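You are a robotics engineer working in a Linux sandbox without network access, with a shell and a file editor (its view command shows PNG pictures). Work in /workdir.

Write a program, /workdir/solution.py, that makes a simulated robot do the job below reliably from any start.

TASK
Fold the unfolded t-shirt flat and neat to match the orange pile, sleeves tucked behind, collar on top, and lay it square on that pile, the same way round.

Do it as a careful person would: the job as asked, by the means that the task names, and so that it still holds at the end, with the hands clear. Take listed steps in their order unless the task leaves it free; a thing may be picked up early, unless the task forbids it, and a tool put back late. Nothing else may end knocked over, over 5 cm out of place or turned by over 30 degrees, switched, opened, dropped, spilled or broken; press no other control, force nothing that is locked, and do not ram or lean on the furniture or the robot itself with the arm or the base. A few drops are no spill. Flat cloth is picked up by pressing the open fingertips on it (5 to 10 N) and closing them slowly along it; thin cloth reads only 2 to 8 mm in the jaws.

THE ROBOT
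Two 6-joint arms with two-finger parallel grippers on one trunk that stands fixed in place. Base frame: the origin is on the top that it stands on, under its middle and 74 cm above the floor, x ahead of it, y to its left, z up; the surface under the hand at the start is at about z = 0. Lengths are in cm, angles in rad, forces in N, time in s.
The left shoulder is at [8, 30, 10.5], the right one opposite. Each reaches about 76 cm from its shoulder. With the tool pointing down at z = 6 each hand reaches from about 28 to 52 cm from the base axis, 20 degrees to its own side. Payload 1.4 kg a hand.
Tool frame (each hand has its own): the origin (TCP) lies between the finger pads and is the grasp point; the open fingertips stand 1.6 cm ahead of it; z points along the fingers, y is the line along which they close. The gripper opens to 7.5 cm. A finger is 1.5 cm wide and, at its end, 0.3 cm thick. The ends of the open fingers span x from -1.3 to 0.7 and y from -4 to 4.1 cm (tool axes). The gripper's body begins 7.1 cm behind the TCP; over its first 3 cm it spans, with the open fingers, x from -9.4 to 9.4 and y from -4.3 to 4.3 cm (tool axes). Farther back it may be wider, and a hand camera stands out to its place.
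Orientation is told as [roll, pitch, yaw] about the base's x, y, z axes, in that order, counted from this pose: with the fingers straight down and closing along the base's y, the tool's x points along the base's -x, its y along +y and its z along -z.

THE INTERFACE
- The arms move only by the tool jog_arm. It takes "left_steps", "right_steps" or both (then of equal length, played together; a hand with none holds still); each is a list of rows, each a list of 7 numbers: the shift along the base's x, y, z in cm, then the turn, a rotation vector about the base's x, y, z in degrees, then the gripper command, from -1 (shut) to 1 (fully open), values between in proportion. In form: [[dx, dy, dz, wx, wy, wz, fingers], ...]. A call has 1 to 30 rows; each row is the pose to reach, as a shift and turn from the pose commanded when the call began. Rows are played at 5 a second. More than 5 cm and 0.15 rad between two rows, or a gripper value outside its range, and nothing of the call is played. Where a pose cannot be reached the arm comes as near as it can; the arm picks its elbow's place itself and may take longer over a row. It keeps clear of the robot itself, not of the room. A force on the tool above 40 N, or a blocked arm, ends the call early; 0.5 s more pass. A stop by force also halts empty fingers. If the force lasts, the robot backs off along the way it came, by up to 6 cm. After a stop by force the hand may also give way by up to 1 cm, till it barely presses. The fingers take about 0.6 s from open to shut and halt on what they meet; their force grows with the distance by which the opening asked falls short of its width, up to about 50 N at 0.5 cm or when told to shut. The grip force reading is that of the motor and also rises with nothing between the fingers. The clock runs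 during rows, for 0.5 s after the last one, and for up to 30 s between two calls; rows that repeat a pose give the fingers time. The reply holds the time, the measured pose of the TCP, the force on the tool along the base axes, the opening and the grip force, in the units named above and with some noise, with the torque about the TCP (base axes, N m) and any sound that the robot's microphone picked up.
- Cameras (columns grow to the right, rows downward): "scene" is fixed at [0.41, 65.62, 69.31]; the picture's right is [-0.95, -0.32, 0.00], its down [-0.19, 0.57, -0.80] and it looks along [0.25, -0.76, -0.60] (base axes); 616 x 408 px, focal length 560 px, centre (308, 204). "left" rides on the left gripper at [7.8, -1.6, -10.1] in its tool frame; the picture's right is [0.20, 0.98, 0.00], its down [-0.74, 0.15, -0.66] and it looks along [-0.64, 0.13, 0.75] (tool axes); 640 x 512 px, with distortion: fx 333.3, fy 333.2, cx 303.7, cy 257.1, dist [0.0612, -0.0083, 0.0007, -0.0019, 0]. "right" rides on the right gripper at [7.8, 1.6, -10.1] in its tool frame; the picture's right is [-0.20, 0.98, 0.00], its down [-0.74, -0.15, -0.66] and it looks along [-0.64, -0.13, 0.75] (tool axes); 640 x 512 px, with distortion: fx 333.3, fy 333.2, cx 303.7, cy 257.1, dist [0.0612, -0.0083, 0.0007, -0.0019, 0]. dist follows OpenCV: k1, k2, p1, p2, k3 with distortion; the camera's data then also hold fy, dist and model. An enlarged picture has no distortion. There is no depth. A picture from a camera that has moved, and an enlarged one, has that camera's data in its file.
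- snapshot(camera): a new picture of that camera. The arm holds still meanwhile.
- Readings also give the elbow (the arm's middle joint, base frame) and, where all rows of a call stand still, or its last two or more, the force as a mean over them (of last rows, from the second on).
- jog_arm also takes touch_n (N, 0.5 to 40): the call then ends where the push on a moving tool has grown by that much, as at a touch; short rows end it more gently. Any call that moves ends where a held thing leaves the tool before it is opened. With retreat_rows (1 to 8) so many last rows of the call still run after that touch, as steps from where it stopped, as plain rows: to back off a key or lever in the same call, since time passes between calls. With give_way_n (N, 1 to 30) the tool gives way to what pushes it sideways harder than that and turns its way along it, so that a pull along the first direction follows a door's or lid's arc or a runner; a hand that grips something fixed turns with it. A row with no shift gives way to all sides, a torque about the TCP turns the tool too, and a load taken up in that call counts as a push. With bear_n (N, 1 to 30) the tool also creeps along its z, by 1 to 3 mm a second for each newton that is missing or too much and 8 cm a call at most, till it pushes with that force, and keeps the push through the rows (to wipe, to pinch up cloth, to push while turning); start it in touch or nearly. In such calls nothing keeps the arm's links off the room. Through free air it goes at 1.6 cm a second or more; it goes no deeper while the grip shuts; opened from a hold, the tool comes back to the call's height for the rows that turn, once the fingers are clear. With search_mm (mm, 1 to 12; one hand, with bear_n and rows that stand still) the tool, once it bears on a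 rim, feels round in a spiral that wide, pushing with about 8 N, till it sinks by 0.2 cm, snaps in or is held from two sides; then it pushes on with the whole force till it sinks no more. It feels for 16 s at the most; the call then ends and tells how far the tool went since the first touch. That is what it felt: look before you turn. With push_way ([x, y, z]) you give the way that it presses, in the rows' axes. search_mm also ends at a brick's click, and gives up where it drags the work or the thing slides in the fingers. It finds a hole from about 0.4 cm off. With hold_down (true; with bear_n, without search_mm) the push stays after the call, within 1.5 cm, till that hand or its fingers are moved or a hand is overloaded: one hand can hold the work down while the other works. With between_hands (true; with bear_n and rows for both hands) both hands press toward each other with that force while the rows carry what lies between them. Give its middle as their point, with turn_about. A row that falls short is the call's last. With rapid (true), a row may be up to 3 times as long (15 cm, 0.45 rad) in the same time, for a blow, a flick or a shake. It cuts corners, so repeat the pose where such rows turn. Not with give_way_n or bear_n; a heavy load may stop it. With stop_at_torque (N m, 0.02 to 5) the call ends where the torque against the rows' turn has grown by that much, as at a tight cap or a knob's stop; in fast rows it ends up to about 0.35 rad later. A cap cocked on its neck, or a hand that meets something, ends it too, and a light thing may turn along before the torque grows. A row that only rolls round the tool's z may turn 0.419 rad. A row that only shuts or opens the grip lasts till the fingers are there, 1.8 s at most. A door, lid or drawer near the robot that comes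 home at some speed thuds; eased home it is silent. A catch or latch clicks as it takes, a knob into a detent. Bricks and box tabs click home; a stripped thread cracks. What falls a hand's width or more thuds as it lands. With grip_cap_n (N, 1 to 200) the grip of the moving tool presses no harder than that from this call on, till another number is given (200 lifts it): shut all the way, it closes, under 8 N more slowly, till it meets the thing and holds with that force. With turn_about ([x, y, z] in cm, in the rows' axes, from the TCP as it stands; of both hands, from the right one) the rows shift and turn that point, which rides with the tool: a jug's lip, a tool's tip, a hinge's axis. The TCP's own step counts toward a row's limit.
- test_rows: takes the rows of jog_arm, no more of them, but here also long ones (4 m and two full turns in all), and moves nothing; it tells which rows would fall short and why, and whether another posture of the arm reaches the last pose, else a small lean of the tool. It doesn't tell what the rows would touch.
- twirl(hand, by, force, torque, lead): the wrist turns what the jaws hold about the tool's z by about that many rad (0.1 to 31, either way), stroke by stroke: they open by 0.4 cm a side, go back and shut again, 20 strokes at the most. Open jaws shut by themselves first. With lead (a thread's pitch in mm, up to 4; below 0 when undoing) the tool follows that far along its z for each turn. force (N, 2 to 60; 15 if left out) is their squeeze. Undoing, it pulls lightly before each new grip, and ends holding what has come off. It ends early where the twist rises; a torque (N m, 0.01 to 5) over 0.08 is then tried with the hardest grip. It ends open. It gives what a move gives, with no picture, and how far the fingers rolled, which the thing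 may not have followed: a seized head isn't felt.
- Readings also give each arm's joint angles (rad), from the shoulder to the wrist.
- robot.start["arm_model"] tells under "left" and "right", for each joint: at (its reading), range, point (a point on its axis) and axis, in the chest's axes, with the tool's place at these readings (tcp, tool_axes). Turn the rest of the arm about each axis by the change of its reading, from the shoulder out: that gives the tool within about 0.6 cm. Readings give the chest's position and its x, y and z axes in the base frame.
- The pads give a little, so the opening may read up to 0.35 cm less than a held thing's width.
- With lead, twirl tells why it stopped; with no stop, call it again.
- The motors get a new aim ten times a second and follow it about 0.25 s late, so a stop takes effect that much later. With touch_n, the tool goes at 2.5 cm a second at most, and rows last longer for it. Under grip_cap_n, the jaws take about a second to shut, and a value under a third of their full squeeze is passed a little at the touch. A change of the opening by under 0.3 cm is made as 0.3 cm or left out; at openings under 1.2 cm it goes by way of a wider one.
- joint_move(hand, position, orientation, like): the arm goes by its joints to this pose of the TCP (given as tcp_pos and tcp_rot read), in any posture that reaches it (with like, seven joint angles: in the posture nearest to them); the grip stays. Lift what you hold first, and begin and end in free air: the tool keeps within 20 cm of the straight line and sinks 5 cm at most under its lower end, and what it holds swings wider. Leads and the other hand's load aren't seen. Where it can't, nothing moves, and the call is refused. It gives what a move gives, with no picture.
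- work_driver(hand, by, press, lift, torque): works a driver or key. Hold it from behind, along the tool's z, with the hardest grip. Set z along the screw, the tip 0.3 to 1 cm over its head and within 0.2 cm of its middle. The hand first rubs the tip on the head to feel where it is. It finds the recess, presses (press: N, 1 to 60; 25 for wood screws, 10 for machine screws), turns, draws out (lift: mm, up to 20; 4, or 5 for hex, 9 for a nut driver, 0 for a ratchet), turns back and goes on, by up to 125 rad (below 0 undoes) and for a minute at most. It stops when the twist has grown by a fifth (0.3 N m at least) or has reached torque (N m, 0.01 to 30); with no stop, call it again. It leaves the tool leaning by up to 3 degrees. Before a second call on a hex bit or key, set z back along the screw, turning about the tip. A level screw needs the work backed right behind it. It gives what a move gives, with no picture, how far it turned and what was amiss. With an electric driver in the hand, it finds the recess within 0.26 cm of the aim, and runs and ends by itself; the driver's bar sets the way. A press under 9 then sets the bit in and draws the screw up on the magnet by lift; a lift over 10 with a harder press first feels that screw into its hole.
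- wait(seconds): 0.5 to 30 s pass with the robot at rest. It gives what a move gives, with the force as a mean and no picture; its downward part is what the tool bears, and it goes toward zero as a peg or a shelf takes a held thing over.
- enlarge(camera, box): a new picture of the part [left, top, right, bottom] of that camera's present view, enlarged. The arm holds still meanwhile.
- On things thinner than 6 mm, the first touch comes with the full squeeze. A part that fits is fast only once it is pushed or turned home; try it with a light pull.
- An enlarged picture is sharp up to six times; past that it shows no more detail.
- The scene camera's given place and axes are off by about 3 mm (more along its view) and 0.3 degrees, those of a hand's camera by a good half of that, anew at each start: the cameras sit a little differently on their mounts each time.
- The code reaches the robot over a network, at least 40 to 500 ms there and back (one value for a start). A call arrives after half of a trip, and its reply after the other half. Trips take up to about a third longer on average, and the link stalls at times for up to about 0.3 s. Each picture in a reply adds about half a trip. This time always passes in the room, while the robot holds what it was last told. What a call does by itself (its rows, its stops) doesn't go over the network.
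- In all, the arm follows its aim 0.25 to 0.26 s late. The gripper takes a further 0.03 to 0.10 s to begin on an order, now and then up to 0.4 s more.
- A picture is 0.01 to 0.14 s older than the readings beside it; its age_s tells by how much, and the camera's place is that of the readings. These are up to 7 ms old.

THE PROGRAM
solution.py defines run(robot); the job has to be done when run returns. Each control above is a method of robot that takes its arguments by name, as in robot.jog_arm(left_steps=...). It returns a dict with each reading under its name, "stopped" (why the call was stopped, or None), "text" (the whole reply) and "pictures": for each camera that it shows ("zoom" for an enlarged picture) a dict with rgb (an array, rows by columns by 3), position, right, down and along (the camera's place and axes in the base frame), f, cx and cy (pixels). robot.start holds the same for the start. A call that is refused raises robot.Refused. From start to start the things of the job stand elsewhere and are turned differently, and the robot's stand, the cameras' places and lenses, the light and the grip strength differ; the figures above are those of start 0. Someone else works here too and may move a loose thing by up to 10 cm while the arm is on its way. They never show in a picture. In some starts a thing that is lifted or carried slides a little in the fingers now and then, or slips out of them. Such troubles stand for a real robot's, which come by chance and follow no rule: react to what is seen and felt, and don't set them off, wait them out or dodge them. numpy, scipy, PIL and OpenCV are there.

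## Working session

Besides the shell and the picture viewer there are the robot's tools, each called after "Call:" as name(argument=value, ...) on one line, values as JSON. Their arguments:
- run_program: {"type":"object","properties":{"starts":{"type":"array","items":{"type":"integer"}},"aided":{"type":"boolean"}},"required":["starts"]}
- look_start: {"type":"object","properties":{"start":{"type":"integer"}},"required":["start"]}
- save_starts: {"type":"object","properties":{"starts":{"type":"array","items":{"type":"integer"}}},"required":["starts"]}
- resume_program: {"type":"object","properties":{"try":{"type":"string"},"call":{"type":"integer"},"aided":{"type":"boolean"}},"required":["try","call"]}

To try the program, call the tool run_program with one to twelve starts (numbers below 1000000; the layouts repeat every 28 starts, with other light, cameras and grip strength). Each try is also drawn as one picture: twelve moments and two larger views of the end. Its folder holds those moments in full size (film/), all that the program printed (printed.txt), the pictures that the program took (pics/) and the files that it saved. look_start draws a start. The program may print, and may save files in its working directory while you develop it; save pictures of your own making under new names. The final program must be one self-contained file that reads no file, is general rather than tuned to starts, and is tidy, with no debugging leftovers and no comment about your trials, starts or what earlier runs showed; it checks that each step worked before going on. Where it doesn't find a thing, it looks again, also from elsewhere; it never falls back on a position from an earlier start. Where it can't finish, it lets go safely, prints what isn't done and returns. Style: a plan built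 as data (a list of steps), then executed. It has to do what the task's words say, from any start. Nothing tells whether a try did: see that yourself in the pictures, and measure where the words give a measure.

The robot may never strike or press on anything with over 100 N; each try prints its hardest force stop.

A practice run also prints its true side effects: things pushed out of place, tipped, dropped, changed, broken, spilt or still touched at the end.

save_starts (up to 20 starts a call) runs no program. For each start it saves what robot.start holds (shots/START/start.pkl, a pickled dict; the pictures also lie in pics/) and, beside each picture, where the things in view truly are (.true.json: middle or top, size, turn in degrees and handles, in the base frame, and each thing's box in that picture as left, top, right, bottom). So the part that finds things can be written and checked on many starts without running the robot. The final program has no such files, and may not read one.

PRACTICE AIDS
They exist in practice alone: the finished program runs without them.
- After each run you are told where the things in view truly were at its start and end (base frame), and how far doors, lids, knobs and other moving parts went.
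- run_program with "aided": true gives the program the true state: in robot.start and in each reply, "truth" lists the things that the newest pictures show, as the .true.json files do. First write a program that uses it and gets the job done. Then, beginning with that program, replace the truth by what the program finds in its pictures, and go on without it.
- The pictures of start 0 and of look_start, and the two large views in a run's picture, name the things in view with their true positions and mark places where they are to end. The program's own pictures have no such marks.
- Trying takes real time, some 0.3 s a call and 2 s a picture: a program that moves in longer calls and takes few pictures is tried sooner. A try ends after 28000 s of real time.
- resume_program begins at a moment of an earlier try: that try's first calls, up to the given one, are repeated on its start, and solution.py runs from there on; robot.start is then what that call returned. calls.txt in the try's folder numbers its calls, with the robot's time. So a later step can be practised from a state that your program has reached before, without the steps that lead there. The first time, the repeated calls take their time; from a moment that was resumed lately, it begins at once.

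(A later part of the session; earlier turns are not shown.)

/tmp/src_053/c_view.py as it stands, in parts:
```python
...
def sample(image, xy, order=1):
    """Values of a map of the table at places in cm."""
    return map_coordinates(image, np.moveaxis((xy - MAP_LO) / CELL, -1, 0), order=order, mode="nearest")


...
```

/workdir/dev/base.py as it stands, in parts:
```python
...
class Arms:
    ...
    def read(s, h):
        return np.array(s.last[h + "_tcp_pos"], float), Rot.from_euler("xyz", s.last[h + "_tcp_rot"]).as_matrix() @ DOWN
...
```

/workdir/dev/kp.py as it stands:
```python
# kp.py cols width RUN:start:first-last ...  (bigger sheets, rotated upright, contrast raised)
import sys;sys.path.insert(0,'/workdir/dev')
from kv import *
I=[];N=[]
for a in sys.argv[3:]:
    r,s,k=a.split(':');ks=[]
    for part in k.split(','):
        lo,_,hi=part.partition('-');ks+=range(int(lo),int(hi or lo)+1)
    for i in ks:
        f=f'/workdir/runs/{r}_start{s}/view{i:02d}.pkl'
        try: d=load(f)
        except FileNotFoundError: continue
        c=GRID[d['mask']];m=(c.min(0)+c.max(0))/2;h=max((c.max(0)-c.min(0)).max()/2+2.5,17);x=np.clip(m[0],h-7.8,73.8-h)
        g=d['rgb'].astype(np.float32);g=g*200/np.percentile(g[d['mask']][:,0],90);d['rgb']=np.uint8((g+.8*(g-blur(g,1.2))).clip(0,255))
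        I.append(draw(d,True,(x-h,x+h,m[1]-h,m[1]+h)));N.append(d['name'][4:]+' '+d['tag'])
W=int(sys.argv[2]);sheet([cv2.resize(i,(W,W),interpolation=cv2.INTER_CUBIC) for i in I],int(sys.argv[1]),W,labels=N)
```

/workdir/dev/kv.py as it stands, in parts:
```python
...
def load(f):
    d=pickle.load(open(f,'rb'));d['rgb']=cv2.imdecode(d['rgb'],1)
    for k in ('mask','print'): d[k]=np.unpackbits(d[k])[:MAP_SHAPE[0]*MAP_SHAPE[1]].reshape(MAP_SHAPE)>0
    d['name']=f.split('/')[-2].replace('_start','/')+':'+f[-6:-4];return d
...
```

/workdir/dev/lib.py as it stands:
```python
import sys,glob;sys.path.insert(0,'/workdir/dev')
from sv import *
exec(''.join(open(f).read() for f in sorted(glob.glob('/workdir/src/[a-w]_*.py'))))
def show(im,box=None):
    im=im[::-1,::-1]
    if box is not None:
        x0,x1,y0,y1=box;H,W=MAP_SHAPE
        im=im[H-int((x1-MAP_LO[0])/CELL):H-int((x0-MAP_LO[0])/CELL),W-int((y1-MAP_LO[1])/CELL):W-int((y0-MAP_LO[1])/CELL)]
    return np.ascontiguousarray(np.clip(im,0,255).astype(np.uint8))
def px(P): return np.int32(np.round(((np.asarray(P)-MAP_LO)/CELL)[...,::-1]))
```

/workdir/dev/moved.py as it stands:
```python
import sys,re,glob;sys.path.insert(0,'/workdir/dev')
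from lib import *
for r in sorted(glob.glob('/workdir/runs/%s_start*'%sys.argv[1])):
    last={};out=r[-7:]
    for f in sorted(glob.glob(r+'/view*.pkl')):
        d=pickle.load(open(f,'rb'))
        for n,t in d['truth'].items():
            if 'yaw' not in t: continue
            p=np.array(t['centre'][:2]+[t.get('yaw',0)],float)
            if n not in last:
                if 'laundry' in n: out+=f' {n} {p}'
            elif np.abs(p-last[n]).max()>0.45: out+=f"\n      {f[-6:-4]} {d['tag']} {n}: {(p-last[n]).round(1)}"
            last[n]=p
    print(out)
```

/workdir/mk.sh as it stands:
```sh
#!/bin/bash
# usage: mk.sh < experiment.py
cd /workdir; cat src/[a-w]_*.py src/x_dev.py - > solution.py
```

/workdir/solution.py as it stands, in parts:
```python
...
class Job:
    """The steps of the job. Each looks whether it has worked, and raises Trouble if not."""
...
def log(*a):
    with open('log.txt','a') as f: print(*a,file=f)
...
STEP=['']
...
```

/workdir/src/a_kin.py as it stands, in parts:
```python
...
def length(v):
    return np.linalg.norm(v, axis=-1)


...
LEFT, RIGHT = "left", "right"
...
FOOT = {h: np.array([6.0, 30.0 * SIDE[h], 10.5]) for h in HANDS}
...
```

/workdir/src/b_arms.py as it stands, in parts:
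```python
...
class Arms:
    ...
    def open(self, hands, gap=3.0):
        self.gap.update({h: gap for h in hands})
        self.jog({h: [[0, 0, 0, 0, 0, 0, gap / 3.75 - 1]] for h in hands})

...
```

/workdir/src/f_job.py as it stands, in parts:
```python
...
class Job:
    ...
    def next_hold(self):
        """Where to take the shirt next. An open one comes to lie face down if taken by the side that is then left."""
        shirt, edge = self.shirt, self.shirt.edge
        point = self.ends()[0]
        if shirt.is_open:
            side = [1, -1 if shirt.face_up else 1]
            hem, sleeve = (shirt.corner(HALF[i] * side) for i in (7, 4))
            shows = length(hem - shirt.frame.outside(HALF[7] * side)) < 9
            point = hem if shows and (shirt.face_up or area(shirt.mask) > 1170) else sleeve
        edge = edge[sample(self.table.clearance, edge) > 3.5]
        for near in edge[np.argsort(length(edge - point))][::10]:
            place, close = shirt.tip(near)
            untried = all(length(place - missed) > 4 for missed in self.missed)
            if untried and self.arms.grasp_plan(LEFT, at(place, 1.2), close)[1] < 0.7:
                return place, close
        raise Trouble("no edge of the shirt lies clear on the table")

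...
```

```bash
cd /workdir && python - <<'E'
def sub(f,a,b,n=1):
    s=open(f).read();assert s.count(a)>=1,(f,a);open(f,'w').write(s.replace(a,b)) 
sub('src/f_job.py',"        edge = edge[sample(self.table.clearance, edge) > 3.5]\n","        edge = edge[(sample(self.table.clearance, edge) > 3.5) & (length(edge - FOOT[LEFT][:2]) < 61)]\n")
E
cat > /tmp/b4.py <<'E'
import sys,re,glob;sys.path.insert(0,'/workdir/dev')
from kv import *
for f in sorted(glob.glob('/workdir/runs/053_start*/view*.pkl')):
    d=load(f)
    if d['tag'] in('check_pack','square_up'): print(d['name'],d['tag'],d['truth'].get('orange t-shirt'))
E
python /tmp/b4.py | cut -c1-520 | head -4;  grep -h -E "   stack|WOULD" runs/053_start*/log.txt; python dev/kv.py 053 7 200 check_pack,square_up
```

```text
053/37:17 check_pack {'name': 'orange t-shirt', 'centre': [49.4, 18.8, 1.4], 'corners': [[37.2, 17.0, 3.4], [54.6, 6.9, 0.8], [64.0, 16.5, 0.8], [46.2, 31.6, 1.4]], 'top_z': 5.1, 'own_corners': [[56.4, 16.1, 0.5], [53.2, 11.5, 0.8], [51.7, 19.6, 1.4], [47.1, 18.1, 1.2]], 'lies_open': 0.27, 'neck': [59.5, 11.8, 1.1]}
053/37:18 square_up {'name': 'orange t-shirt', 'centre': [19.3, 52.6, 5.5], 'corners': [[8.8, 47.2, 6.9], [28.6, 42.1, 5.2], [33.3, 56.5, 4.4], [11.2, 63.4, 5.9]], 'top_z': 8.3, 'own_corners': [[27.3, 52.1, 4.9], [25.9, 46.1, 5.1], [21.8, 53.5, 5.5], [17.9, 50.8, 5.3]], 'lies_open': 0.27, 'neck': [31.4, 51.5, 3.7]}
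053/39:10 check_pack {'name': 'orange t-shirt', 'centre': [55.2, 19.4, 1.5], 'corners': [[45.0, 12.7, 2.5], [66.3, 10.9, 3.3], [61.3, 29.9, 0.6], [48.8, 31.5, 1.7]], 'top_z': 5.0, 'own_corners': [[59.5, 31.0, 1.1], [55.4, 8.3, 0.2], [56.5, 20.3, 0.4], [55.6, 14.7, 2.0]], 'lies_open': 0.28, 'neck': [66.0, 15.4, 0.8]}
053/39:11 square_up {'name': 'orange t-shirt', 'centre': [18.4, 71.8, 5.4], 'corners': [[8.8, 64.3, 6.1], [29.3, 62.9, 6.2], [29.8, 78.7, 5.8], [9.9, 82.9, 5.1]], 'top_z': 8.0, 'own_corners': [[22.5, 83.5, 5.1], [19.7, 62.0, 0.8], [19.5, 73.0, 4.6], [19.9, 66.9, 5.8]], 'lies_open': 0.29, 'neck': [30.0, 69.3, 4.3]}
   stack [50.4 18.1] -34 [22.5 17.9] fill 0.9 print 31 [-0.7  0.4] rel [ 39.3 -26.2]
   stack [18.7 53.1] -16 [21.9 17.9] fill 0.97 print 32 [-2.3  0.4] rel [0.1 0. ]
   stack [19.7 52.5] -14 [22.5 17.9] fill 0.96 print 31 [-1.1  1.2] rel [ 1.1 -0.1]
   WOULD REJECT the folded sides are not straight
   stack [56.4 19.9] -12 [20.4 20.6] fill 0.87 print 26 [-1.2  0.5] rel [ 38.3 -53.5]
   WOULD REJECT the folded shirt is wrong in its shape
   stack [18.4 74.6] 0 [21.2 17.6] fill 0.96 print 33 [-2.1 -0.2] rel [-0.3  0.6]
   stack [19.1 73.3] 2 [22.2 21.6] fill 0.87 print 27 [-1.   0.6] rel [ 0.6 -1. ]
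   stack [19.  73.7] 0 [22.  21.8] fill 0.89 print 27 [-1.3  0.4] rel [ 0.6 -0.6]
   stack [18.8 74. ] 0 [21.2 21.6] fill 0.89 print 26 [-1.6  0.7] rel [ 0.4 -0.3]
   WOULD REJECT the shirt on the pile is wrong in its place
   stack [55.4 23.9] 8 [20.9 18.2] fill 0.94 print 29 [-0.9 -0.6] rel [ 37.6 -45.5]
   stack [17.9 69.6] 0 [21.4 17.2] fill 0.96 print 34 [-2.3 -0.2] rel [0.1 0.3]
   stack [18.4 69.9] -1 [21.6 18.4] fill 0.96 print 33 [-1.7 -0.1] rel [0.5 0.5]
   stack [54.1 22.9] -8 [21.2 17.8] fill 0.91 print 36 [-1.2 -0.7] rel [ 36.7 -47.1]
   stack [17.7 70.6] -2 [21.2 17. ] fill 0.96 print 38 [-2.7 -0.3] rel [0.2 0.6]
   stack [17.7 69.3] -2 [21.6 18.9] fill 0.95 print 38 [-1.3  0.8] rel [ 0.1 -1. ]
   stack [17.8 69.6] -5 [21.4 19.2] fill 0.95 print 38 [-1.3  1.2] rel [ 0.1 -0.7]
   stack [58.6  9.5] -24 [21.2 19.8] fill 0.84 print 28 [-0.   0.4] rel [ 34.1 -30.7]
   WOULD REJECT the folded shirt is wrong in its shape
   stack [26.7 42.3] -4 [20.8 17.7] fill 0.97 print 37 [-2.8  0.2] rel [0.2 0.2]
   stack [27.5 40.6] -4 [22.5 21.2] fill 0.93 print 32 [-1.   0.4] rel [ 1.  -1.4]
   stack [26.4 41.2] -3 [21.3 22.4] fill 0.9 print 32 [-1.9  2.2] rel [-0.2 -0.9]
   stack [26.7 41.3] -3 [21.3 23.6] fill 0.9 print 33 [-1.8  2.5] rel [ 0.1 -0.7]
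   WOULD REJECT the shirt on the pile is wrong in its size and print and place
   stack [47.8  3.9] -50 [19.4 16.6] fill 0.87 print 1 [ 0.2 -0.1] rel [ 21.4 -37. ]Traceback (most recent call last):
  File "/workdir/dev/kv.py", line 20, in <module>
    sheet([draw(d) for d in D],int(sys.argv[2]),int(sys.argv[3]),labels=[d['name'][4:]+' '+d['tag'] for d in D])
    ~~~~~^^^^^^^^^^^^^^^^^^^^^^^^^^^^^^^^^^^^^^^^^^^^^^^^^^^^^^^^^^^^^^^^^^^^^^^^^^^^^^^^^^^^^^^^^^^^^^^^^^^^^^^
  File "/workdir/dev/sv.py", line 7, in sheet
    h=max(int(i.shape[0]*w/i.shape[1]) for i in ims)
  File "/workdir/dev/sv.py", line 7, in <genexpr>
    h=max(int(i.shape[0]*w/i.shape[1]) for i in ims)
              ~~~~~~~~~~~~^~~~~~~~~~~
ZeroDivisionError: division by zero
```

```bash
cd /workdir && cat > /tmp/e6.py <<'E'
LATEST=1050
_req=Job.require
def require(self,good,passable,trouble):
    if STEP[0]!='check_strip' or not passable: return _req(self,good,passable,trouble)
    if not good: log('   WOULD REJECT',trouble)
Job.require=require
E
./mk.sh < /tmp/e6.py && python -c "import ast;ast.parse(open('solution.py').read())" && python -m pyflakes solution.py 2>&1 | head; rm -rf /tmp/src_055; cp -r src /tmp/src_055
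```

```text
python3.13: No module named pyflakes
```

Call:
run_program(starts=[56,57,58,60,61,63,66,69,76,77,79,82], aided=true)

```text
start 56: the program ran to its end; ended at 1148 s after 356 calls; force stops 0; side effects: none; picture: runs/055_start56/film.png
truly, at the start (base frame, cm): orange t-shirt middle [20.2, 0.0, 3.9], its own corners (two of the hem, then the upper outer ends) [[22.7, 4.9, 0.5], [21.7, -1.6, 0.6], [21.6, -8.6, 0.5], [16.6, 7.1, 0.5]], the middle of its top edge [20.4, -5.5, 4.5], 17% lying open; red napkin middle [43.3, -31.1, 2.0], its own corners [[35.5, -36.4, 2.3], [51.3, -37.0, 0.7], [51.2, -24.7, 0.5], [35.8, -24.8, 1.0]], 24% lying open; napkin tub middle [43.3, -24.5, 3.0], turned -90.0 degrees; green napkin middle [43.4, -17.8, 2.0], its own corners [[36.3, -26.6, 0.6], [50.9, -25.8, 0.6], [51.2, -12.2, 0.7], [35.4, -12.8, 0.5]], 27% lying open; laundry tub middle [20.7, 0.0, 3.5], turned -95.0 degrees
truly, at the end (base frame, cm): orange t-shirt middle [43.9, 27.1, 0.6], its own corners (two of the hem, then the upper outer ends) [[49.6, 1.1, 0.2], [37.2, 24.2, 0.2], [56.8, 48.9, 2.8], [21.8, 19.5, 0.8]], the middle of its top edge [35.7, 41.8, 0.2], 68% lying open; red napkin middle [43.3, -31.1, 2.0], its own corners [[35.5, -36.4, 2.3], [51.3, -37.0, 0.7], [51.2, -24.7, 0.5], [35.8, -24.8, 1.0]], 24% lying open; napkin tub middle [43.3, -24.5, 3.0], turned -90.0 degrees; green napkin middle [43.4, -17.8, 2.0], its own corners [[36.3, -26.6, 0.6], [50.9, -25.8, 0.6], [51.2, -12.2, 0.7], [35.4, -12.8, 0.5]], 27% lying open; laundry tub middle [20.7, 0.0, 3.5], turned -95.0 degrees
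381 s, spread it by its ends: the shirt did not fall open
609 s, spread it by its ends: the shirt did not fall open
718 s, spread it by its ends: the shirt lies face up
901 s, spread it by its ends: the shirt did not fall open
1003 s, spread it by its ends: the shirt did not fall open
1144 s, spread it by its ends: the shirt lies face up
Not done: spread it by its ends; lay it flat, face down; fold the left side in; fold the left sleeve in; fold the right side in; fold the right sleeve in; check that the sides are straight; fold it in half; check that it is neat; find the pile; lay it on the pile; square it on the pile

start 57: the program ran to its end; ended at 600 s after 190 calls; force stops 0; side effects: none; picture: runs/055_start57/film.png
truly, at the start (base frame, cm): orange t-shirt middle [21.1, -11.1, 3.9], its own corners (two of the hem, then the upper outer ends) [[24.1, -6.5, 0.5], [22.4, -12.8, 0.6], [21.4, -19.7, 0.5], [18.4, -3.6, 0.5]], the middle of its top edge [20.5, -16.6, 4.5], 17% lying open; green napkin middle [43.4, -27.8, 2.0], its own corners [[36.3, -36.6, 0.6], [50.9, -35.8, 0.6], [51.2, -22.2, 0.7], [35.4, -22.8, 0.5]], 27% lying open; napkin tub middle [43.3, -34.5, 3.0], turned -90.0 degrees; red napkin middle [43.3, -41.1, 2.0], its own corners [[35.5, -46.4, 2.3], [51.3, -47.0, 0.7], [51.2, -34.7, 0.5], [35.8, -34.8, 1.0]], 24% lying open; laundry tub middle [21.6, -11.1, 3.5], turned -102.0 degrees
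truly, at the end (base frame, cm): orange t-shirt middle [17.8, 63.6, 5.4], its own corners (two of the hem, then the upper outer ends) [[26.3, 66.4, 5.7], [21.3, 51.9, 5.1], [16.9, 68.8, 6.2], [18.9, 60.2, 5.9]], the middle of its top edge [28.3, 66.8, 4.8], 28% lying open; napkin tub middle [43.3, -34.5, 3.0], turned -90.0 degrees; red napkin middle [43.3, -41.1, 2.0], its own corners [[35.5, -46.4, 2.3], [51.3, -47.0, 0.7], [51.2, -34.7, 0.5], [35.8, -34.8, 1.0]], 24% lying open; green napkin middle [43.4, -27.8, 2.0], its own corners [[36.3, -36.6, 0.6], [50.9, -35.8, 0.6], [51.2, -22.2, 0.7], [35.4, -22.8, 0.5]], 27% lying open; laundry tub middle [21.6, -11.1, 3.5], turned -102.0 degrees; folded orange t-shirt middle [18.6, 63.9, 3.1], turned -91.0 degrees; folded orange t-shirt middle [19.8, 63.8, 1.0], turned -95.0 degrees
The shirt, 20.3 by 18.0 cm, lies 0.7 cm from the middle of the pile of 20.9 by 17.4 cm and overhangs it by 2.7 cm at most.

start 58: the program ran to its end; ended at 518 s after 166 calls; force stops 0; side effects: none; picture: runs/055_start58/film.png
truly, at the start (base frame, cm): orange t-shirt middle [21.1, -25.0, 3.9], its own corners (two of the hem, then the upper outer ends) [[23.8, -20.2, 0.5], [22.6, -26.6, 0.6], [22.3, -33.6, 0.5], [17.8, -17.8, 0.5]], the middle of its top edge [21.2, -30.5, 4.5], 17% lying open; green napkin middle [43.4, -37.8, 2.0], its own corners [[36.3, -46.6, 0.6], [50.9, -45.8, 0.6], [51.2, -32.2, 0.7], [35.4, -32.8, 0.5]], 27% lying open; napkin tub middle [43.3, -44.5, 3.0], turned -90.0 degrees; laundry tub middle [21.7, -25.0, 3.5], turned -96.0 degrees; red napkin middle [43.3, -51.1, 2.0], its own corners [[35.5, -56.4, 2.3], [51.3, -57.0, 0.7], [51.2, -44.7, 0.5], [35.8, -44.8, 1.0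]], 24% lying open; folded orange t-shirt middle [18.6, 51.6, 3.1], turned -93.0 degrees; folded orange t-shirt middle [19.6, 51.6, 1.0], turned -96.0 degrees; towel tub middle [43.3, 67.5, 3.0], turned -90.0 degrees; blue tea towel middle [43.7, 67.7, 2.0], its own corners [[51.2, 58.5, 1.2], [47.4, 78.1, 0.5], [35.8, 77.5, 2.2], [35.4, 58.4, 4.4]], 25% lying open
truly, at the end (base frame, cm): orange t-shirt middle [17.1, 51.3, 5.4], its own corners (two of the hem, then the upper outer ends) [[25.2, 53.1, 5.1], [21.2, 42.6, 5.9], [18.9, 55.4, 5.0], [18.0, 47.9, 6.3]], the middle of its top edge [28.9, 50.0, 4.4], 28% lying open; green napkin middle [43.4, -37.8, 2.0], its own corners [[36.3, -46.6, 0.6], [50.9, -45.8, 0.6], [51.2, -32.2, 0.7], [35.4, -32.8, 0.5]], 27% lying open; napkin tub middle [43.3, -44.5, 3.0], turned -90.0 degrees; laundry tub middle [21.7, -25.0, 3.5], turned -96.0 degrees; red napkin middle [43.3, -51.1, 2.0], its own corners [[35.5, -56.4, 2.3], [51.3, -57.0, 0.7], [51.2, -44.7, 0.5], [35.8, -44.8, 1.0]], 24% lying open; folded orange t-shirt middle [18.5, 51.7, 3.1], turned -93.0 degrees; folded orange t-shirt middle [19.6, 51.6, 1.0], turned -96.0 degrees
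The shirt, 21.2 by 19.2 cm, lies 1.0 cm from the middle of the pile of 21.7 by 17.9 cm and overhangs it by 2.4 cm at most.

start 60: the program ran to its end; ended at 1259 s after 422 calls; force stops 0; side effects: none; picture: runs/055_start60/film.png
truly, at the start (base frame, cm): orange t-shirt middle [20.9, -3.5, 3.9], its own corners (two of the hem, then the upper outer ends) [[24.1, 1.0, 0.5], [22.1, -5.3, 0.6], [20.9, -12.2, 0.5], [18.4, 4.1, 0.5]], the middle of its top edge [20.2, -9.0, 4.5], 17% lying open; red napkin middle [43.3, -31.1, 2.0], its own corners [[35.5, -36.4, 2.3], [51.3, -37.0, 0.7], [51.2, -24.7, 0.5], [35.8, -24.8, 1.0]], 24% lying open; napkin tub middle [43.3, -24.5, 3.0], turned -90.0 degrees; green napkin middle [43.4, -17.8, 2.0], its own corners [[36.3, -26.6, 0.6], [50.9, -25.8, 0.6], [51.2, -12.2, 0.7], [35.4, -12.8, 0.5]], 27% lying open; laundry tub middle [21.4, -3.5, 3.5], turned -104.0 degrees
truly, at the end (base frame, cm): orange t-shirt middle [17.8, 71.2, 5.5], its own corners (two of the hem, then the upper outer ends) [[25.4, 71.1, 5.8], [22.5, 64.4, 5.8], [18.5, 68.6, 4.7], [20.3, 71.1, 4.7]], the middle of its top edge [29.9, 72.6, 4.3], 27% lying open; red napkin middle [43.3, -31.1, 2.0], its own corners [[35.5, -36.4, 2.3], [51.3, -37.0, 0.7], [51.2, -24.7, 0.5], [35.8, -24.8, 1.0]], 24% lying open; napkin tub middle [43.3, -24.5, 3.0], turned -90.0 degrees; green napkin middle [43.4, -17.8, 2.0], its own corners [[36.3, -26.6, 0.6], [50.9, -25.8, 0.6], [51.2, -12.2, 0.7], [35.4, -12.8, 0.5]], 27% lying open; laundry tub middle [20.0, -6.0, 3.5], turned -106.0 degrees; folded orange t-shirt middle [18.8, 72.5, 3.1], turned -90.0 degrees
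267 s, spread it by its ends: the shirt did not fall open
363 s, spread it by its ends: the shirt did not fall open
509 s, spread it by its ends: the shirt did not fall open
662 s, lay it flat, face down: the shirt does not lie open and face down
765 s, spread it by its ends: the shirt did not fall open
904 s, spread it by its ends: the shirt did not fall open
The shirt, 21.4 by 17.9 cm, lies 0.6 cm from the middle of the pile of 21.1 by 17.5 cm and overhangs it by 1.6 cm at most.

start 61: the program ran to its end; ended at 846 s after 279 calls; force stops 0; side effects: none; picture: runs/055_start61/film.png
truly, at the start (base frame, cm): orange t-shirt middle [21.3, -21.5, 3.9], its own corners (two of the hem, then the upper outer ends) [[23.2, -16.3, 0.5], [22.9, -22.9, 0.6], [23.6, -29.8, 0.5], [17.0, -14.8, 0.5]], the middle of its top edge [22.0, -26.9, 4.5], 17% lying open; green napkin middle [43.4, -37.8, 2.0], its own corners [[36.3, -46.6, 0.6], [50.9, -45.8, 0.6], [51.2, -32.2, 0.7], [35.4, -32.8, 0.5]], 27% lying open; napkin tub middle [43.3, -44.5, 3.0], turned -90.0 degrees; folded orange t-shirt middle [26.3, 40.1, 3.1], turned -86.0 degrees; folded orange t-shirt middle [27.5, 40.7, 1.0], turned -89.0 degrees; laundry tub middle [21.8, -21.4, 3.5], turned -89.0 degrees; red napkin middle [43.3, -51.1, 2.0], its own corners [[35.5, -56.4, 2.3], [51.3, -57.0, 0.7], [51.2, -44.7, 0.5], [35.8, -44.8, 1.0]], 24% lying open; towel tub middle [43.3, 67.5, 3.0], turned -90.0 degrees; blue tea towel middle [43.7, 67.7, 2.0], its own corners [[51.2, 58.5, 1.2], [47.4, 78.1, 0.5], [35.8, 77.5, 2.2], [35.4, 58.4, 4.4]], 25% lying open
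truly, at the end (base frame, cm): orange t-shirt middle [25.2, 38.4, 5.6], its own corners (two of the hem, then the upper outer ends) [[32.3, 42.5, 5.3], [31.5, 33.0, 5.5], [26.0, 31.7, 5.0], [26.9, 36.3, 5.2]], the middle of its top edge [36.3, 39.6, 4.3], 27% lying open; green napkin middle [43.4, -37.8, 2.0], its own corners [[36.3, -46.6, 0.6], [50.9, -45.8, 0.6], [51.2, -32.2, 0.7], [35.4, -32.8, 0.5]], 27% lying open; napkin tub middle [43.3, -44.5, 3.0], turned -90.0 degrees; laundry tub middle [21.8, -21.4, 3.5], turned -89.0 degrees; red napkin middle [43.3, -51.1, 2.0], its own corners [[35.5, -56.4, 2.3], [51.3, -57.0, 0.7], [51.2, -44.7, 0.5], [35.8, -44.8, 1.0]], 24% lying open; folded orange t-shirt middle [25.4, 41.4, 3.1], turned -87.0 degrees; folded orange t-shirt middle [27.6, 40.9, 1.0], turned -88.0 degrees; blue tea towel middle [43.7, 67.7, 2.0], its own corners [[51.2, 58.5, 1.2], [47.4, 78.1, 0.5], [35.8, 77.5, 2.2], [35.4, 58.4, 4.4]], 25% lying open; towel tub middle [43.3, 67.5, 3.0], turned -90.0 degrees
236 s, spread it by its ends: the shirt did not fall open
364 s, spread it by its ends: the shirt did not fall open
519 s, spread it by its ends: the shirt lies face up
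The shirt, 20.2 by 18.6 cm, lies 1.1 cm from the middle of the pile of 20.8 by 17.5 cm and overhangs it by 2.1 cm at most.

start 63: the program ran to its end; ended at 1073 s after 338 calls; force stops 0; side effects: none; picture: runs/055_start63/film.png
truly, at the start (base frame, cm): orange t-shirt middle [23.1, -17.2, 3.9], its own corners (two of the hem, then the upper outer ends) [[25.7, -12.3, 0.5], [24.6, -18.8, 0.6], [24.3, -25.8, 0.5], [19.7, -10.0, 0.5]], the middle of its top edge [23.2, -22.7, 4.5], 17% lying open; green napkin middle [43.4, -27.8, 2.0], its own corners [[36.3, -36.6, 0.6], [50.9, -35.8, 0.6], [51.2, -22.2, 0.7], [35.4, -22.8, 0.5]], 27% lying open; napkin tub middle [43.3, -34.5, 3.0], turned -90.0 degrees; red napkin middle [43.3, -41.1, 2.0], its own corners [[35.5, -46.4, 2.3], [51.3, -47.0, 0.7], [51.2, -34.7, 0.5], [35.8, -34.8, 1.0]], 24% lying open; laundry tub middle [23.6, -17.1, 3.5], turned -96.0 degrees; folded orange t-shirt middle [21.9, 50.7, 3.1], turned -72.0 degrees; folded orange t-shirt middle [22.9, 51.8, 1.0], turned -75.0 degrees
truly, at the end (base frame, cm): orange t-shirt middle [44.5, 20.9, 0.6], its own corners (two of the hem, then the upper outer ends) [[38.3, 26.7, 0.1], [55.8, 44.7, 0.5], [25.4, 34.0, 0.7], [53.8, -3.7, 0.2]], the middle of its top edge [32.4, 9.0, 0.2], 67% lying open; napkin tub middle [43.3, -34.5, 3.0], turned -90.0 degrees; red napkin middle [43.3, -41.1, 2.0], its own corners [[35.5, -46.4, 2.3], [51.3, -47.0, 0.7], [51.2, -34.7, 0.5], [35.8, -34.8, 1.0]], 24% lying open; green napkin middle [43.4, -27.8, 2.0], its own corners [[36.3, -36.6, 0.6], [50.9, -35.8, 0.6], [51.2, -22.2, 0.7], [35.4, -22.8, 0.5]], 27% lying open; laundry tub middle [23.6, -17.1, 3.5], turned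 -96.0 degrees; folded orange t-shirt middle [21.9, 50.8, 3.1], turned -72.0 degrees
303 s, spread it by its ends: the shirt lies face up
408 s, spread it by its ends: the shirt did not fall open
499 s, spread it by its ends: the shirt lies face up
908 s, square it on the pile: the shirt on the pile is wrong in its print
1069 s, spread it by its ends: the shirt lies face up
Not done: spread it by its ends; lay it flat, face down; fold the left side in; fold the left sleeve in; fold the right side in; fold the right sleeve in; check that the sides are straight; fold it in half; check that it is neat; find the pile; lay it on the pile; square it on the pile

start 66: the program ran to its end; ended at 1365 s after 423 calls; force stops 0; side effects: none; picture: runs/055_start66/film.png
truly, at the start (base frame, cm): orange t-shirt middle [18.8, -2.4, 3.9], its own corners (two of the hem, then the upper outer ends) [[19.4, 3.1, 0.5], [20.7, -3.4, 0.6], [23.0, -10.0, 0.5], [13.0, 3.1, 0.5]], the middle of its top edge [20.7, -7.6, 4.5], 17% lying open; red napkin middle [43.3, -31.1, 2.0], its own corners [[35.5, -36.4, 2.3], [51.3, -37.0, 0.7], [51.2, -24.7, 0.5], [35.8, -24.8, 1.0]], 24% lying open; napkin tub middle [43.3, -24.5, 3.0], turned -90.0 degrees; green napkin middle [43.4, -17.8, 2.0], its own corners [[36.3, -26.6, 0.6], [50.9, -25.8, 0.6], [51.2, -12.2, 0.7], [35.4, -12.8, 0.5]], 27% lying open; laundry tub middle [19.2, -2.2, 3.5], turned -75.0 degrees
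truly, at the end (base frame, cm): orange t-shirt middle [55.3, 23.5, 1.7], its own corners (two of the hem, then the upper outer ends) [[65.2, 24.6, 1.2], [61.9, 16.2, 0.6], [54.6, 23.0, 0.5], [51.6, 22.6, 1.7]], the middle of its top edge [61.9, 23.1, 3.6], 24% lying open; red napkin middle [43.3, -31.1, 2.0], its own corners [[35.5, -36.4, 2.3], [51.3, -37.0, 0.7], [51.2, -24.7, 0.5], [35.8, -24.8, 1.0]], 24% lying open; napkin tub middle [43.3, -24.5, 3.0], turned -90.0 degrees; green napkin middle [43.4, -17.8, 2.0], its own corners [[36.3, -26.6, 0.6], [50.9, -25.8, 0.6], [51.2, -12.2, 0.7], [35.4, -12.8, 0.5]], 27% lying open; laundry tub middle [19.2, -2.2, 3.5], turned -75.0 degrees
304 s, spread it by its ends: the shirt lies face up
420 s, spread it by its ends: the shirt did not fall open
510 s, spread it by its ends: the shirt did not fall open
708 s, spread it by its ends: the shirt did not fall open
819 s, spread it by its ends: the shirt lies face up
919 s, spread it by its ends: the shirt did not fall open
1361 s, check that it is neat: the folded shirt is wrong in its size
Not done: check that it is neat; find the pile; lay it on the pile; square it on the pile

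start 69: the program ran to its end; ended at 1128 s after 375 calls; force stops 0; side effects: none; picture: runs/055_start69/film.png
truly, at the start (base frame, cm): orange t-shirt middle [20.8, -27.0, 3.9], its own corners (two of the hem, then the upper outer ends) [[22.7, -21.8, 0.5], [22.5, -28.4, 0.6], [23.2, -35.3, 0.5], [16.4, -20.4, 0.5]], the middle of its top edge [21.7, -32.4, 4.5], 17% lying open; green napkin middle [43.4, -37.8, 2.0], its own corners [[36.3, -46.6, 0.6], [50.9, -45.8, 0.6], [51.2, -32.2, 0.7], [35.4, -32.8, 0.5]], 27% lying open; napkin tub middle [43.3, -44.5, 3.0], turned -90.0 degrees; laundry tub middle [21.3, -26.9, 3.5], turned -88.0 degrees; red napkin middle [43.3, -51.1, 2.0], its own corners [[35.5, -56.4, 2.3], [51.3, -57.0, 0.7], [51.2, -44.7, 0.5], [35.8, -44.8, 1.0]], 24% lying open; folded orange t-shirt middle [18.9, 51.1, 3.1], turned -86.0 degrees; folded orange t-shirt middle [20.1, 51.8, 1.0], turned -89.0 degrees; towel tub middle [43.3, 67.5, 3.0], turned -90.0 degrees; blue tea towel middle [43.7, 67.7, 2.0], its own corners [[51.2, 58.5, 1.2], [47.4, 78.1, 0.5], [35.8, 77.5, 2.2], [35.4, 58.4, 4.4]], 25% lying open
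truly, at the end (base frame, cm): orange t-shirt middle [47.1, 20.6, 0.7], its own corners (two of the hem, then the upper outer ends) [[30.7, 38.3, 0.2], [26.6, 8.0, 0.2], [52.9, -3.9, 1.3], [57.3, 43.6, 2.1]], the middle of its top edge [46.9, 20.7, 0.6], 71% lying open; green napkin middle [43.4, -37.8, 2.0], its own corners [[36.3, -46.6, 0.6], [50.9, -45.8, 0.6], [51.2, -32.2, 0.7], [35.4, -32.8, 0.5]], 27% lying open; laundry tub middle [21.3, -26.9, 3.5], turned -88.0 degrees; napkin tub middle [43.3, -44.5, 3.0], turned -90.0 degrees; red napkin middle [43.3, -51.1, 2.0], its own corners [[35.5, -56.4, 2.3], [51.3, -57.0, 0.7], [51.2, -44.7, 0.5], [35.8, -44.8, 1.0]], 24% lying open; folded orange t-shirt middle [18.9, 51.1, 3.1], turned -86.0 degrees
432 s, check that it is neat: the folded shirt is wrong in its size
453 s, draw it out: a move was stopped: stopped in row 3 (left hand): the held thing left the tool; the commanded pose is now the measured one
666 s, spread it by its ends: the shirt did not fall open
779 s, spread it by its ends: the shirt did not fall open
927 s, spread it by its ends: the shirt lies face up
1018 s, spread it by its ends: the shirt did not fall open
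1125 s, spread it by its ends: the shirt did not fall open
Not done: spread it by its ends; lay it flat, face down; fold the left side in; fold the left sleeve in; fold the right side in; fold the right sleeve in; check that the sides are straight; fold it in half; check that it is neat; find the pile; lay it on the pile; square it on the pile

start 76: the program ran to its end; ended at 1165 s after 380 calls; force stops 0; side effects: none; picture: runs/055_start76/film.png
truly, at the start (base frame, cm): orange t-shirt middle [19.2, -4.3, 3.9], its own corners (two of the hem, then the upper outer ends) [[22.7, 0.0, 0.5], [20.4, -6.1, 0.6], [18.8, -12.9, 0.5], [17.3, 3.4, 0.5]], the middle of its top edge [18.2, -9.7, 4.5], 17% lying open; red napkin middle [43.3, -31.1, 2.0], its own corners [[35.5, -36.4, 2.3], [51.3, -37.0, 0.7], [51.2, -24.7, 0.5], [35.8, -24.8, 1.0]], 24% lying open; napkin tub middle [43.3, -24.5, 3.0], turned -90.0 degrees; green napkin middle [43.4, -17.8, 2.0], its own corners [[36.3, -26.6, 0.6], [50.9, -25.8, 0.6], [51.2, -12.2, 0.7], [35.4, -12.8, 0.5]], 27% lying open; laundry tub middle [19.8, -4.3, 3.5], turned -107.0 degrees
truly, at the end (base frame, cm): orange t-shirt middle [17.5, 66.7, 5.5], its own corners (two of the hem, then the upper outer ends) [[20.9, 75.4, 4.3], [23.1, 59.0, 5.6], [20.8, 66.4, 5.2], [18.2, 62.7, 5.9]], the middle of its top edge [28.5, 67.3, 4.3], 26% lying open; red napkin middle [43.3, -31.1, 2.0], its own corners [[35.5, -36.4, 2.3], [51.3, -37.0, 0.7], [51.2, -24.7, 0.5], [35.8, -24.8, 1.0]], 24% lying open; napkin tub middle [43.3, -24.5, 3.0], turned -90.0 degrees; green napkin middle [43.4, -17.8, 2.0], its own corners [[36.3, -26.6, 0.6], [50.9, -25.8, 0.6], [51.2, -12.2, 0.7], [35.4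, -12.8, 0.5]], 27% lying open; laundry tub middle [19.8, -4.3, 3.5], turned -107.0 degrees; folded orange t-shirt middle [18.5, 67.2, 3.1], turned -95.0 degrees
458 s, check that it is neat: the folded shirt is wrong in its size
660 s, spread it by its ends: the shirt did not fall open
758 s, spread it by its ends: the shirt did not fall open
The shirt, 21.0 by 17.4 cm, lies 0.8 cm from the middle of the pile of 21.0 by 17.6 cm and overhangs it by 1.7 cm at most.

start 77: the program ran to its end; ended at 708 s after 236 calls; force stops 0; side effects: none; picture: runs/055_start77/film.png
truly, at the start (base frame, cm): orange t-shirt middle [19.9, -6.3, 3.9], its own corners (two of the hem, then the upper outer ends) [[22.3, -1.4, 0.5], [21.4, -7.8, 0.6], [21.4, -14.8, 0.5], [16.2, 0.7, 0.5]], the middle of its top edge [20.2, -11.8, 4.5], 17% lying open; red napkin middle [43.3, -31.1, 2.0], its own corners [[35.5, -36.4, 2.3], [51.3, -37.0, 0.7], [51.2, -24.7, 0.5], [35.8, -24.8, 1.0]], 24% lying open; napkin tub middle [43.3, -24.5, 3.0], turned -90.0 degrees; green napkin middle [43.4, -17.8, 2.0], its own corners [[36.3, -26.6, 0.6], [50.9, -25.8, 0.6], [51.2, -12.2, 0.7], [35.4, -12.8, 0.5]], 27% lying open; laundry tub middle [20.4, -6.2, 3.5], turned -94.0 degrees
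truly, at the end (base frame, cm): orange t-shirt middle [18.4, 62.6, 5.7], its own corners (two of the hem, then the upper outer ends) [[26.2, 62.0, 5.6], [20.1, 56.5, 6.0], [22.1, 65.8, 5.6], [19.3, 62.5, 5.3]], the middle of its top edge [29.6, 60.5, 4.2], 24% lying open; red napkin middle [43.3, -31.1, 2.0], its own corners [[35.5, -36.4, 2.3], [51.3, -37.0, 0.7], [51.2, -24.7, 0.5], [35.8, -24.8, 1.0]], 24% lying open; napkin tub middle [43.3, -24.5, 3.0], turned -90.0 degrees; green napkin middle [43.4, -17.8, 2.0], its own corners [[36.3, -26.6, 0.6], [50.9, -25.8, 0.6], [51.2, -12.2, 0.7], [35.4, -12.8, 0.5]], 27% lying open; laundry tub middle [20.4, -6.2, 3.5], turned -94.0 degrees; folded orange t-shirt middle [18.9, 65.1, 3.1], turned -101.0 degrees; folded orange t-shirt middle [20.7, 63.6, 1.0], turned -103.0 degrees
383 s, lay it flat, face down: the shirt does not lie open and face down
The shirt, 20.5 by 17.9 cm, lies 0.5 cm from the middle of the pile of 21.0 by 17.7 cm and overhangs it by 1.3 cm at most.

start 79: the program ran to its end; ended at 1096 s after 383 calls; force stops 0; side effects: none; picture: runs/055_start79/film.png
truly, at the start (base frame, cm): orange t-shirt middle [20.7, -1.1, 3.9], its own corners (two of the hem, then the upper outer ends) [[21.6, 4.3, 0.5], [22.7, -2.1, 0.6], [24.7, -8.8, 0.5], [15.1, 4.5, 0.5]], the middle of its top edge [22.6, -6.3, 4.5], 17% lying open; red napkin middle [43.3, -31.1, 2.0], its own corners [[35.5, -36.4, 2.3], [51.3, -37.0, 0.7], [51.2, -24.7, 0.5], [35.8, -24.8, 1.0]], 24% lying open; napkin tub middle [43.3, -24.5, 3.0], turned -90.0 degrees; green napkin middle [43.4, -17.8, 2.0], its own corners [[36.3, -26.6, 0.6], [50.9, -25.8, 0.6], [51.2, -12.2, 0.7], [35.4, -12.8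, 0.5]], 27% lying open; laundry tub middle [21.2, -0.9, 3.5], turned -77.0 degrees
truly, at the end (base frame, cm): orange t-shirt middle [43.4, 23.5, 0.5], its own corners (two of the hem, then the upper outer ends) [[46.6, 17.1, 2.7], [56.9, 43.7, 2.7], [26.2, 42.0, 0.4], [44.3, -2.1, 1.3]], the middle of its top edge [27.3, 16.5, 0.2], 78% lying open; red napkin middle [43.3, -31.1, 2.0], its own corners [[35.5, -36.4, 2.3], [51.3, -37.0, 0.7], [51.2, -24.7, 0.5], [35.8, -24.8, 1.0]], 24% lying open; napkin tub middle [43.3, -24.5, 3.0], turned -90.0 degrees; green napkin middle [43.4, -17.8, 2.0], its own corners [[36.3, -26.6, 0.6], [50.9, -25.8, 0.6], [51.2, -12.2, 0.7], [35.4, -12.8, 0.5]], 27% lying open; laundry tub middle [20.3, -0.9, 3.5], turned -73.0 degrees
257 s, spread it by its ends: the shirt did not fall open
350 s, spread it by its ends: the shirt lies face up
470 s, spread it by its ends: the shirt did not fall open
571 s, spread it by its ends: the shirt did not fall open
950 s, square it on the pile: the shirt on the pile is wrong in its print
1092 s, spread it by its ends: the shirt lies face up
Not done: spread it by its ends; lay it flat, face down; fold the left side in; fold the left sleeve in; fold the right side in; fold the right sleeve in; check that the sides are straight; fold it in half; check that it is neat; find the pile; lay it on the pile; square it on the pile

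start 82: the program ran to its end; ended at 549 s after 183 calls; force stops 0; side effects: none; picture: runs/055_start82/film.png
truly, at the start (base frame, cm): orange t-shirt middle [22.0, -18.2, 3.9], its own corners (two of the hem, then the upper outer ends) [[23.8, -13.0, 0.5], [23.7, -19.5, 0.6], [24.5, -26.5, 0.5], [17.5, -11.6, 0.5]], the middle of its top edge [22.9, -23.6, 4.5], 17% lying open; green napkin middle [43.4, -27.8, 2.0], its own corners [[36.3, -36.6, 0.6], [50.9, -35.8, 0.6], [51.2, -22.2, 0.7], [35.4, -22.8, 0.5]], 27% lying open; napkin tub middle [43.3, -34.5, 3.0], turned -90.0 degrees; red napkin middle [43.3, -41.1, 2.0], its own corners [[35.5, -46.4, 2.3], [51.3, -47.0, 0.7], [51.2, -34.7, 0.5], [35.8, -34.8, 1.0]], 24% lying open; laundry tub middle [22.5, -18.1, 3.5], turned -87.0 degrees; folded orange t-shirt middle [18.3, 53.9, 3.1], turned -86.0 degrees; folded orange t-shirt middle [19.6, 54.6, 1.0], turned -88.0 degrees
truly, at the end (base frame, cm): orange t-shirt middle [17.8, 52.7, 5.6], its own corners (two of the hem, then the upper outer ends) [[27.1, 56.3, 5.8], [27.1, 48.4, 4.8], [19.5, 55.5, 5.0], [17.6, 48.5, 6.1]], the middle of its top edge [28.6, 54.0, 5.8], 25% lying open; napkin tub middle [43.3, -34.5, 3.0], turned -90.0 degrees; red napkin middle [43.3, -41.1, 2.0], its own corners [[35.5, -46.4, 2.3], [51.3, -47.0, 0.7], [51.2, -34.7, 0.5], [35.8, -34.8, 1.0]], 24% lying open; green napkin middle [43.4, -27.8, 2.0], its own corners [[36.3, -36.6, 0.6], [50.9, -35.8, 0.6], [51.2, -22.2, 0.7], [35.4, -22.8, 0.5]], 27% lying open; laundry tub middle [22.5, -18.1, 3.5], turned -87.0 degrees; folded orange t-shirt middle [18.3, 53.9, 3.1], turned -86.0 degrees; folded orange t-shirt middle [19.6,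 54.6, 1.0], turned -88.0 degrees
The shirt, 19.8 by 17.2 cm, lies 0.9 cm from the middle of the pile of 21.4 by 18.0 cm and overhangs it by 1.8 cm at most.
```

```bash
cd /workdir; python dev/moved.py 055 2>&1 | tail -20; for s in 57 58 60 61 63 66 69 76 77 79 82; do echo == $s; grep -h -E "   stack|WOULD|   hem" runs/055_start$s/log.txt; done; python dev/kp.py 1 10 055:57:1 >/dev/null; for s in 57 58 60 61 63 66 69 76 77 79 82; do echo -n "$s: "; grep -E "KEEP.*(check_pack|square_up)" runs/055_start$s/log.txt | awk '{printf "%s%s ",$2,substr($3,1,1)}'; echo; done
```

```text
      03 draw_out folded orange t-shirt: [ 1.2  0.7 -3. ]
      17 draw_out folded orange t-shirt: [-1.2 -0.7  3. ]
      18 spread folded orange t-shirt: [ 1.2  0.7 -3. ]
      22 draw_out folded orange t-shirt: [-1.2 -0.7  3. ]
      23 draw_out folded orange t-shirt: [ 1.2  0.7 -3. ]
      24 draw_out folded orange t-shirt: [-1.2 -0.7  3. ]
      26 draw_out folded orange t-shirt: [ 1.2  0.7 -3. ]
start76 laundry tub [  19.8   -4.3 -107. ]
      08 fold_hem folded orange t-shirt: [-1.   0.1  2. ]
      10 check_pack folded orange t-shirt: [ 1.  -0.1 -2. ]
      31 square_up folded orange t-shirt: [-1.1  0.1  2. ]
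start77 laundry tub [ 20.4  -6.2 -94. ]
      17 square_up folded orange t-shirt: [-0.1  0.2 -1. ]
start79 laundry tub [ 21.2  -0.9 -77. ]
      11 spread folded orange t-shirt: [-0.6 -0.4  2. ]
      15 draw_out folded orange t-shirt: [ 0.6  0.4 -2. ]
      18 lay_flat laundry tub: [-0.9  0.   4. ]
start82 laundry tub [ 22.5 -18.1 -87. ]
      09 fold_sleeve folded orange t-shirt: [-1.3 -0.7  2. ]
      12 check_pack folded orange t-shirt: [ 1.3  0.7 -2. ]
== 57
   hem 36.79999999999996
   stack [50.5 23. ] -20 [20.3 18. ] fill 0.93 print 30 [-1.5  0.1] rel [ 34.3 -39.3]
   stack [18.1 63.9] -3 [20.9 17.4] fill 0.96 print 32 [-2.3 -0. ] rel [0.1 0.2]
   stack [18.4 62.2] -1 [21.8 19.8] fill 0.92 print 35 [-1.3  1.6] rel [ 0.4 -1.4]
   stack [17.9 63.4] -5 [21.4 20.7] fill 0.92 print 34 [-1.4  2.2] rel [-0.2 -0.2]
== 58
   hem 37.39999999999996
   stack [47.9 13.7] -27 [21.2 19.2] fill 0.92 print 36 [-1.1 -0.6] rel [ 31.4 -37. ]
   stack [18.1 51.9] -4 [21.7 17.9] fill 0.97 print 37 [-2.6  0.1] rel [0.1 0. ]
   stack [18.3 51.2] -5 [22.1 20.1] fill 0.94 print 31 [-1.3  0.4] rel [ 0.2 -0.4]
== 60
   hem 36.79999999999996
   stack [52.9 27.1] -13 [21.4 17.9] fill 0.93 print 32 [-0.7  1.3] rel [ 36.2 -44. ]
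   stack [18.3 73. ] -2 [21.1 17.5] fill 0.96 print 36 [-2.4 -0.1] rel [-0.1  0.5]
   stack [19.3 72.7] -3 [22.5 17.5] fill 0.97 print 29 [-1.6  1.7] rel [1.  0.1]
   stack [18.7 72.5] 0 [21.8 17.4] fill 0.98 print 30 [-2.   1.9] rel [ 0.4 -0.2]
== 61
   hem 36.89999999999996
   stack [44.6  3.2] -48 [20.2 18.6] fill 0.91 print 28 [-1.3  0. ] rel [ 16.1 -38.3]
   stack [26.4 40.4] 4 [20.8 17.5] fill 0.97 print 33 [-2.4  0.1] rel [0.3 0. ]
   stack [25.9 39.9] 4 [21.6 20.8] fill 0.95 print 28 [-1.2 -1.5] rel [-0.6 -0.1]
== 63
   hem 36.99999999999996
   stack [49.  13.6] -22 [21.1 18.9] fill 0.92 print 35 [-1.1  0.3] rel [ 15. -44.]
   stack [21.6 51. ] 18 [20.9 17.5] fill 0.97 print 39 [-2.7  0.2] rel [ 0.2 -0.2]
   stack [21.9 49.4] 19 [21.5 20. ] fill 0.93 print 36 [-1.5  1. ] rel [-0.3 -1.3]
   stack [21.8 50. ] 16 [21.2 20.5] fill 0.94 print 37 [-1.2  1.8] rel [-0.1 -0.8]
   stack [21.7 50.8] 19 [21.2 21.5] fill 0.93 print 33 [-0.8  2.6] rel [0.  0.1]
   stack [21.4 51.2] 17 [21. 18.] fill 0.98 print 41 [-2.6 -0.1] rel [-0.2  0.6]
== 66
   hem 37.799999999999955
   stack [55.6 23.8] 3 [17.8 18.5] fill 0.95 print 29 [-1.3 -1.3] rel [ 40.7 -24.4]
== 69
   hem 36.599999999999966
   stack [43.8 15.8] -27 [18.7 18.2] fill 0.89 print 29 [-1.3 -0.8] rel [ 23.4 -37.5]
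== 76
   WOULD REJECT the folded sides are not straight
   hem 36.39999999999996
   stack [49.3 27.8] -14 [18.2 17.8] fill 0.92 print 28 [0.2 0.1] rel [ 35.5 -36.3]
   hem 35.79999999999997
   stack [48.9 27. ] -9 [21.  17.4] fill 0.93 print 29 [-1.1  0.6] rel [ 35.3 -37.1]
   stack [17.5 67.7] -6 [21.  17.6] fill 0.96 print 35 [-2.4  0.1] rel [-0.2  0.2]
   stack [18.2 66.3] -4 [22.3 19.2] fill 0.93 print 32 [-1.2  1.5] rel [ 0.8 -1.1]
   stack [18.  67.6] -7 [21.3 18.6] fill 0.93 print 30 [-2.3  1.6] rel [0.5 0.3]
== 77
   hem 36.39999999999996
   stack [50.7 27.9] -2 [20.5 17.9] fill 0.92 print 30 [-0.8 -0.2] rel [ 37.3 -29.8]
   stack [19.3 64.2] -11 [20.9 17.7] fill 0.96 print 32 [-2.1  0.2] rel [-0.2  0.2]
   stack [19.3 64.4] -10 [21.7 17.8] fill 0.97 print 30 [-1.8  0.1] rel [-0.1  0.5]
== 79
   hem 37.59999999999996
   stack [58.9 27.1] 2 [22.2 18.3] fill 0.88 print 27 [-0.5 -0.6] rel [ 17.  -47.9]
   stack [20.7 60.8] 29 [21.1 18.1] fill 0.97 print 34 [-2.3 -0.1] rel [0.1 0.3]
   stack [21.4 59.4] 27 [22.5 19.8] fill 0.9 print 32 [-1.   1.1] rel [-0.1 -1.3]
   stack [21.2 59.8] 23 [22.1 20.5] fill 0.91 print 35 [-1.4  2. ] rel [-0.  -0.9]
   stack [20.9 60.4] 24 [21.6 21.8] fill 0.9 print 28 [-0.9  2.5] rel [-0.  -0.3]
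   stack [20.6 60.8] 29 [21.  18.1] fill 0.97 print 35 [-2.2 -0.1] rel [-0.1  0.3]
== 82
   hem 36.599999999999966
   stack [46.6 13.8] -30 [19.8 17.2] fill 0.97 print 37 [-2.3  0.6] rel [ 26.  -42.3]
   stack [17.9 54.5] 3 [21.4 18. ] fill 0.97 print 35 [-2.5 -0. ] rel [0.1 0.2]
   stack [18.  53.8] 3 [21.4 18.8] fill 0.95 print 28 [-2.4  0.4] rel [ 0.  -0.4]
57: 12c 13s 14s 
58: 10c 11s 
60: 32c 33s 34s 
61: 21c 22s 
63: 20c 21s 22s 23s 
66: 33c 
69: 10c 
76: 10c 29c 30s 31s 
77: 16c 17s 
79: 23c 24s 25s 26s 
82: 12c 13s 
```

```bash
cd /workdir && python dev/kp.py 5 390 055:57:11-14 055:58:9-11 055:60:31-34 055:61:20-22 055:63:19-23 055:66:33
```

```text
(no output)
```

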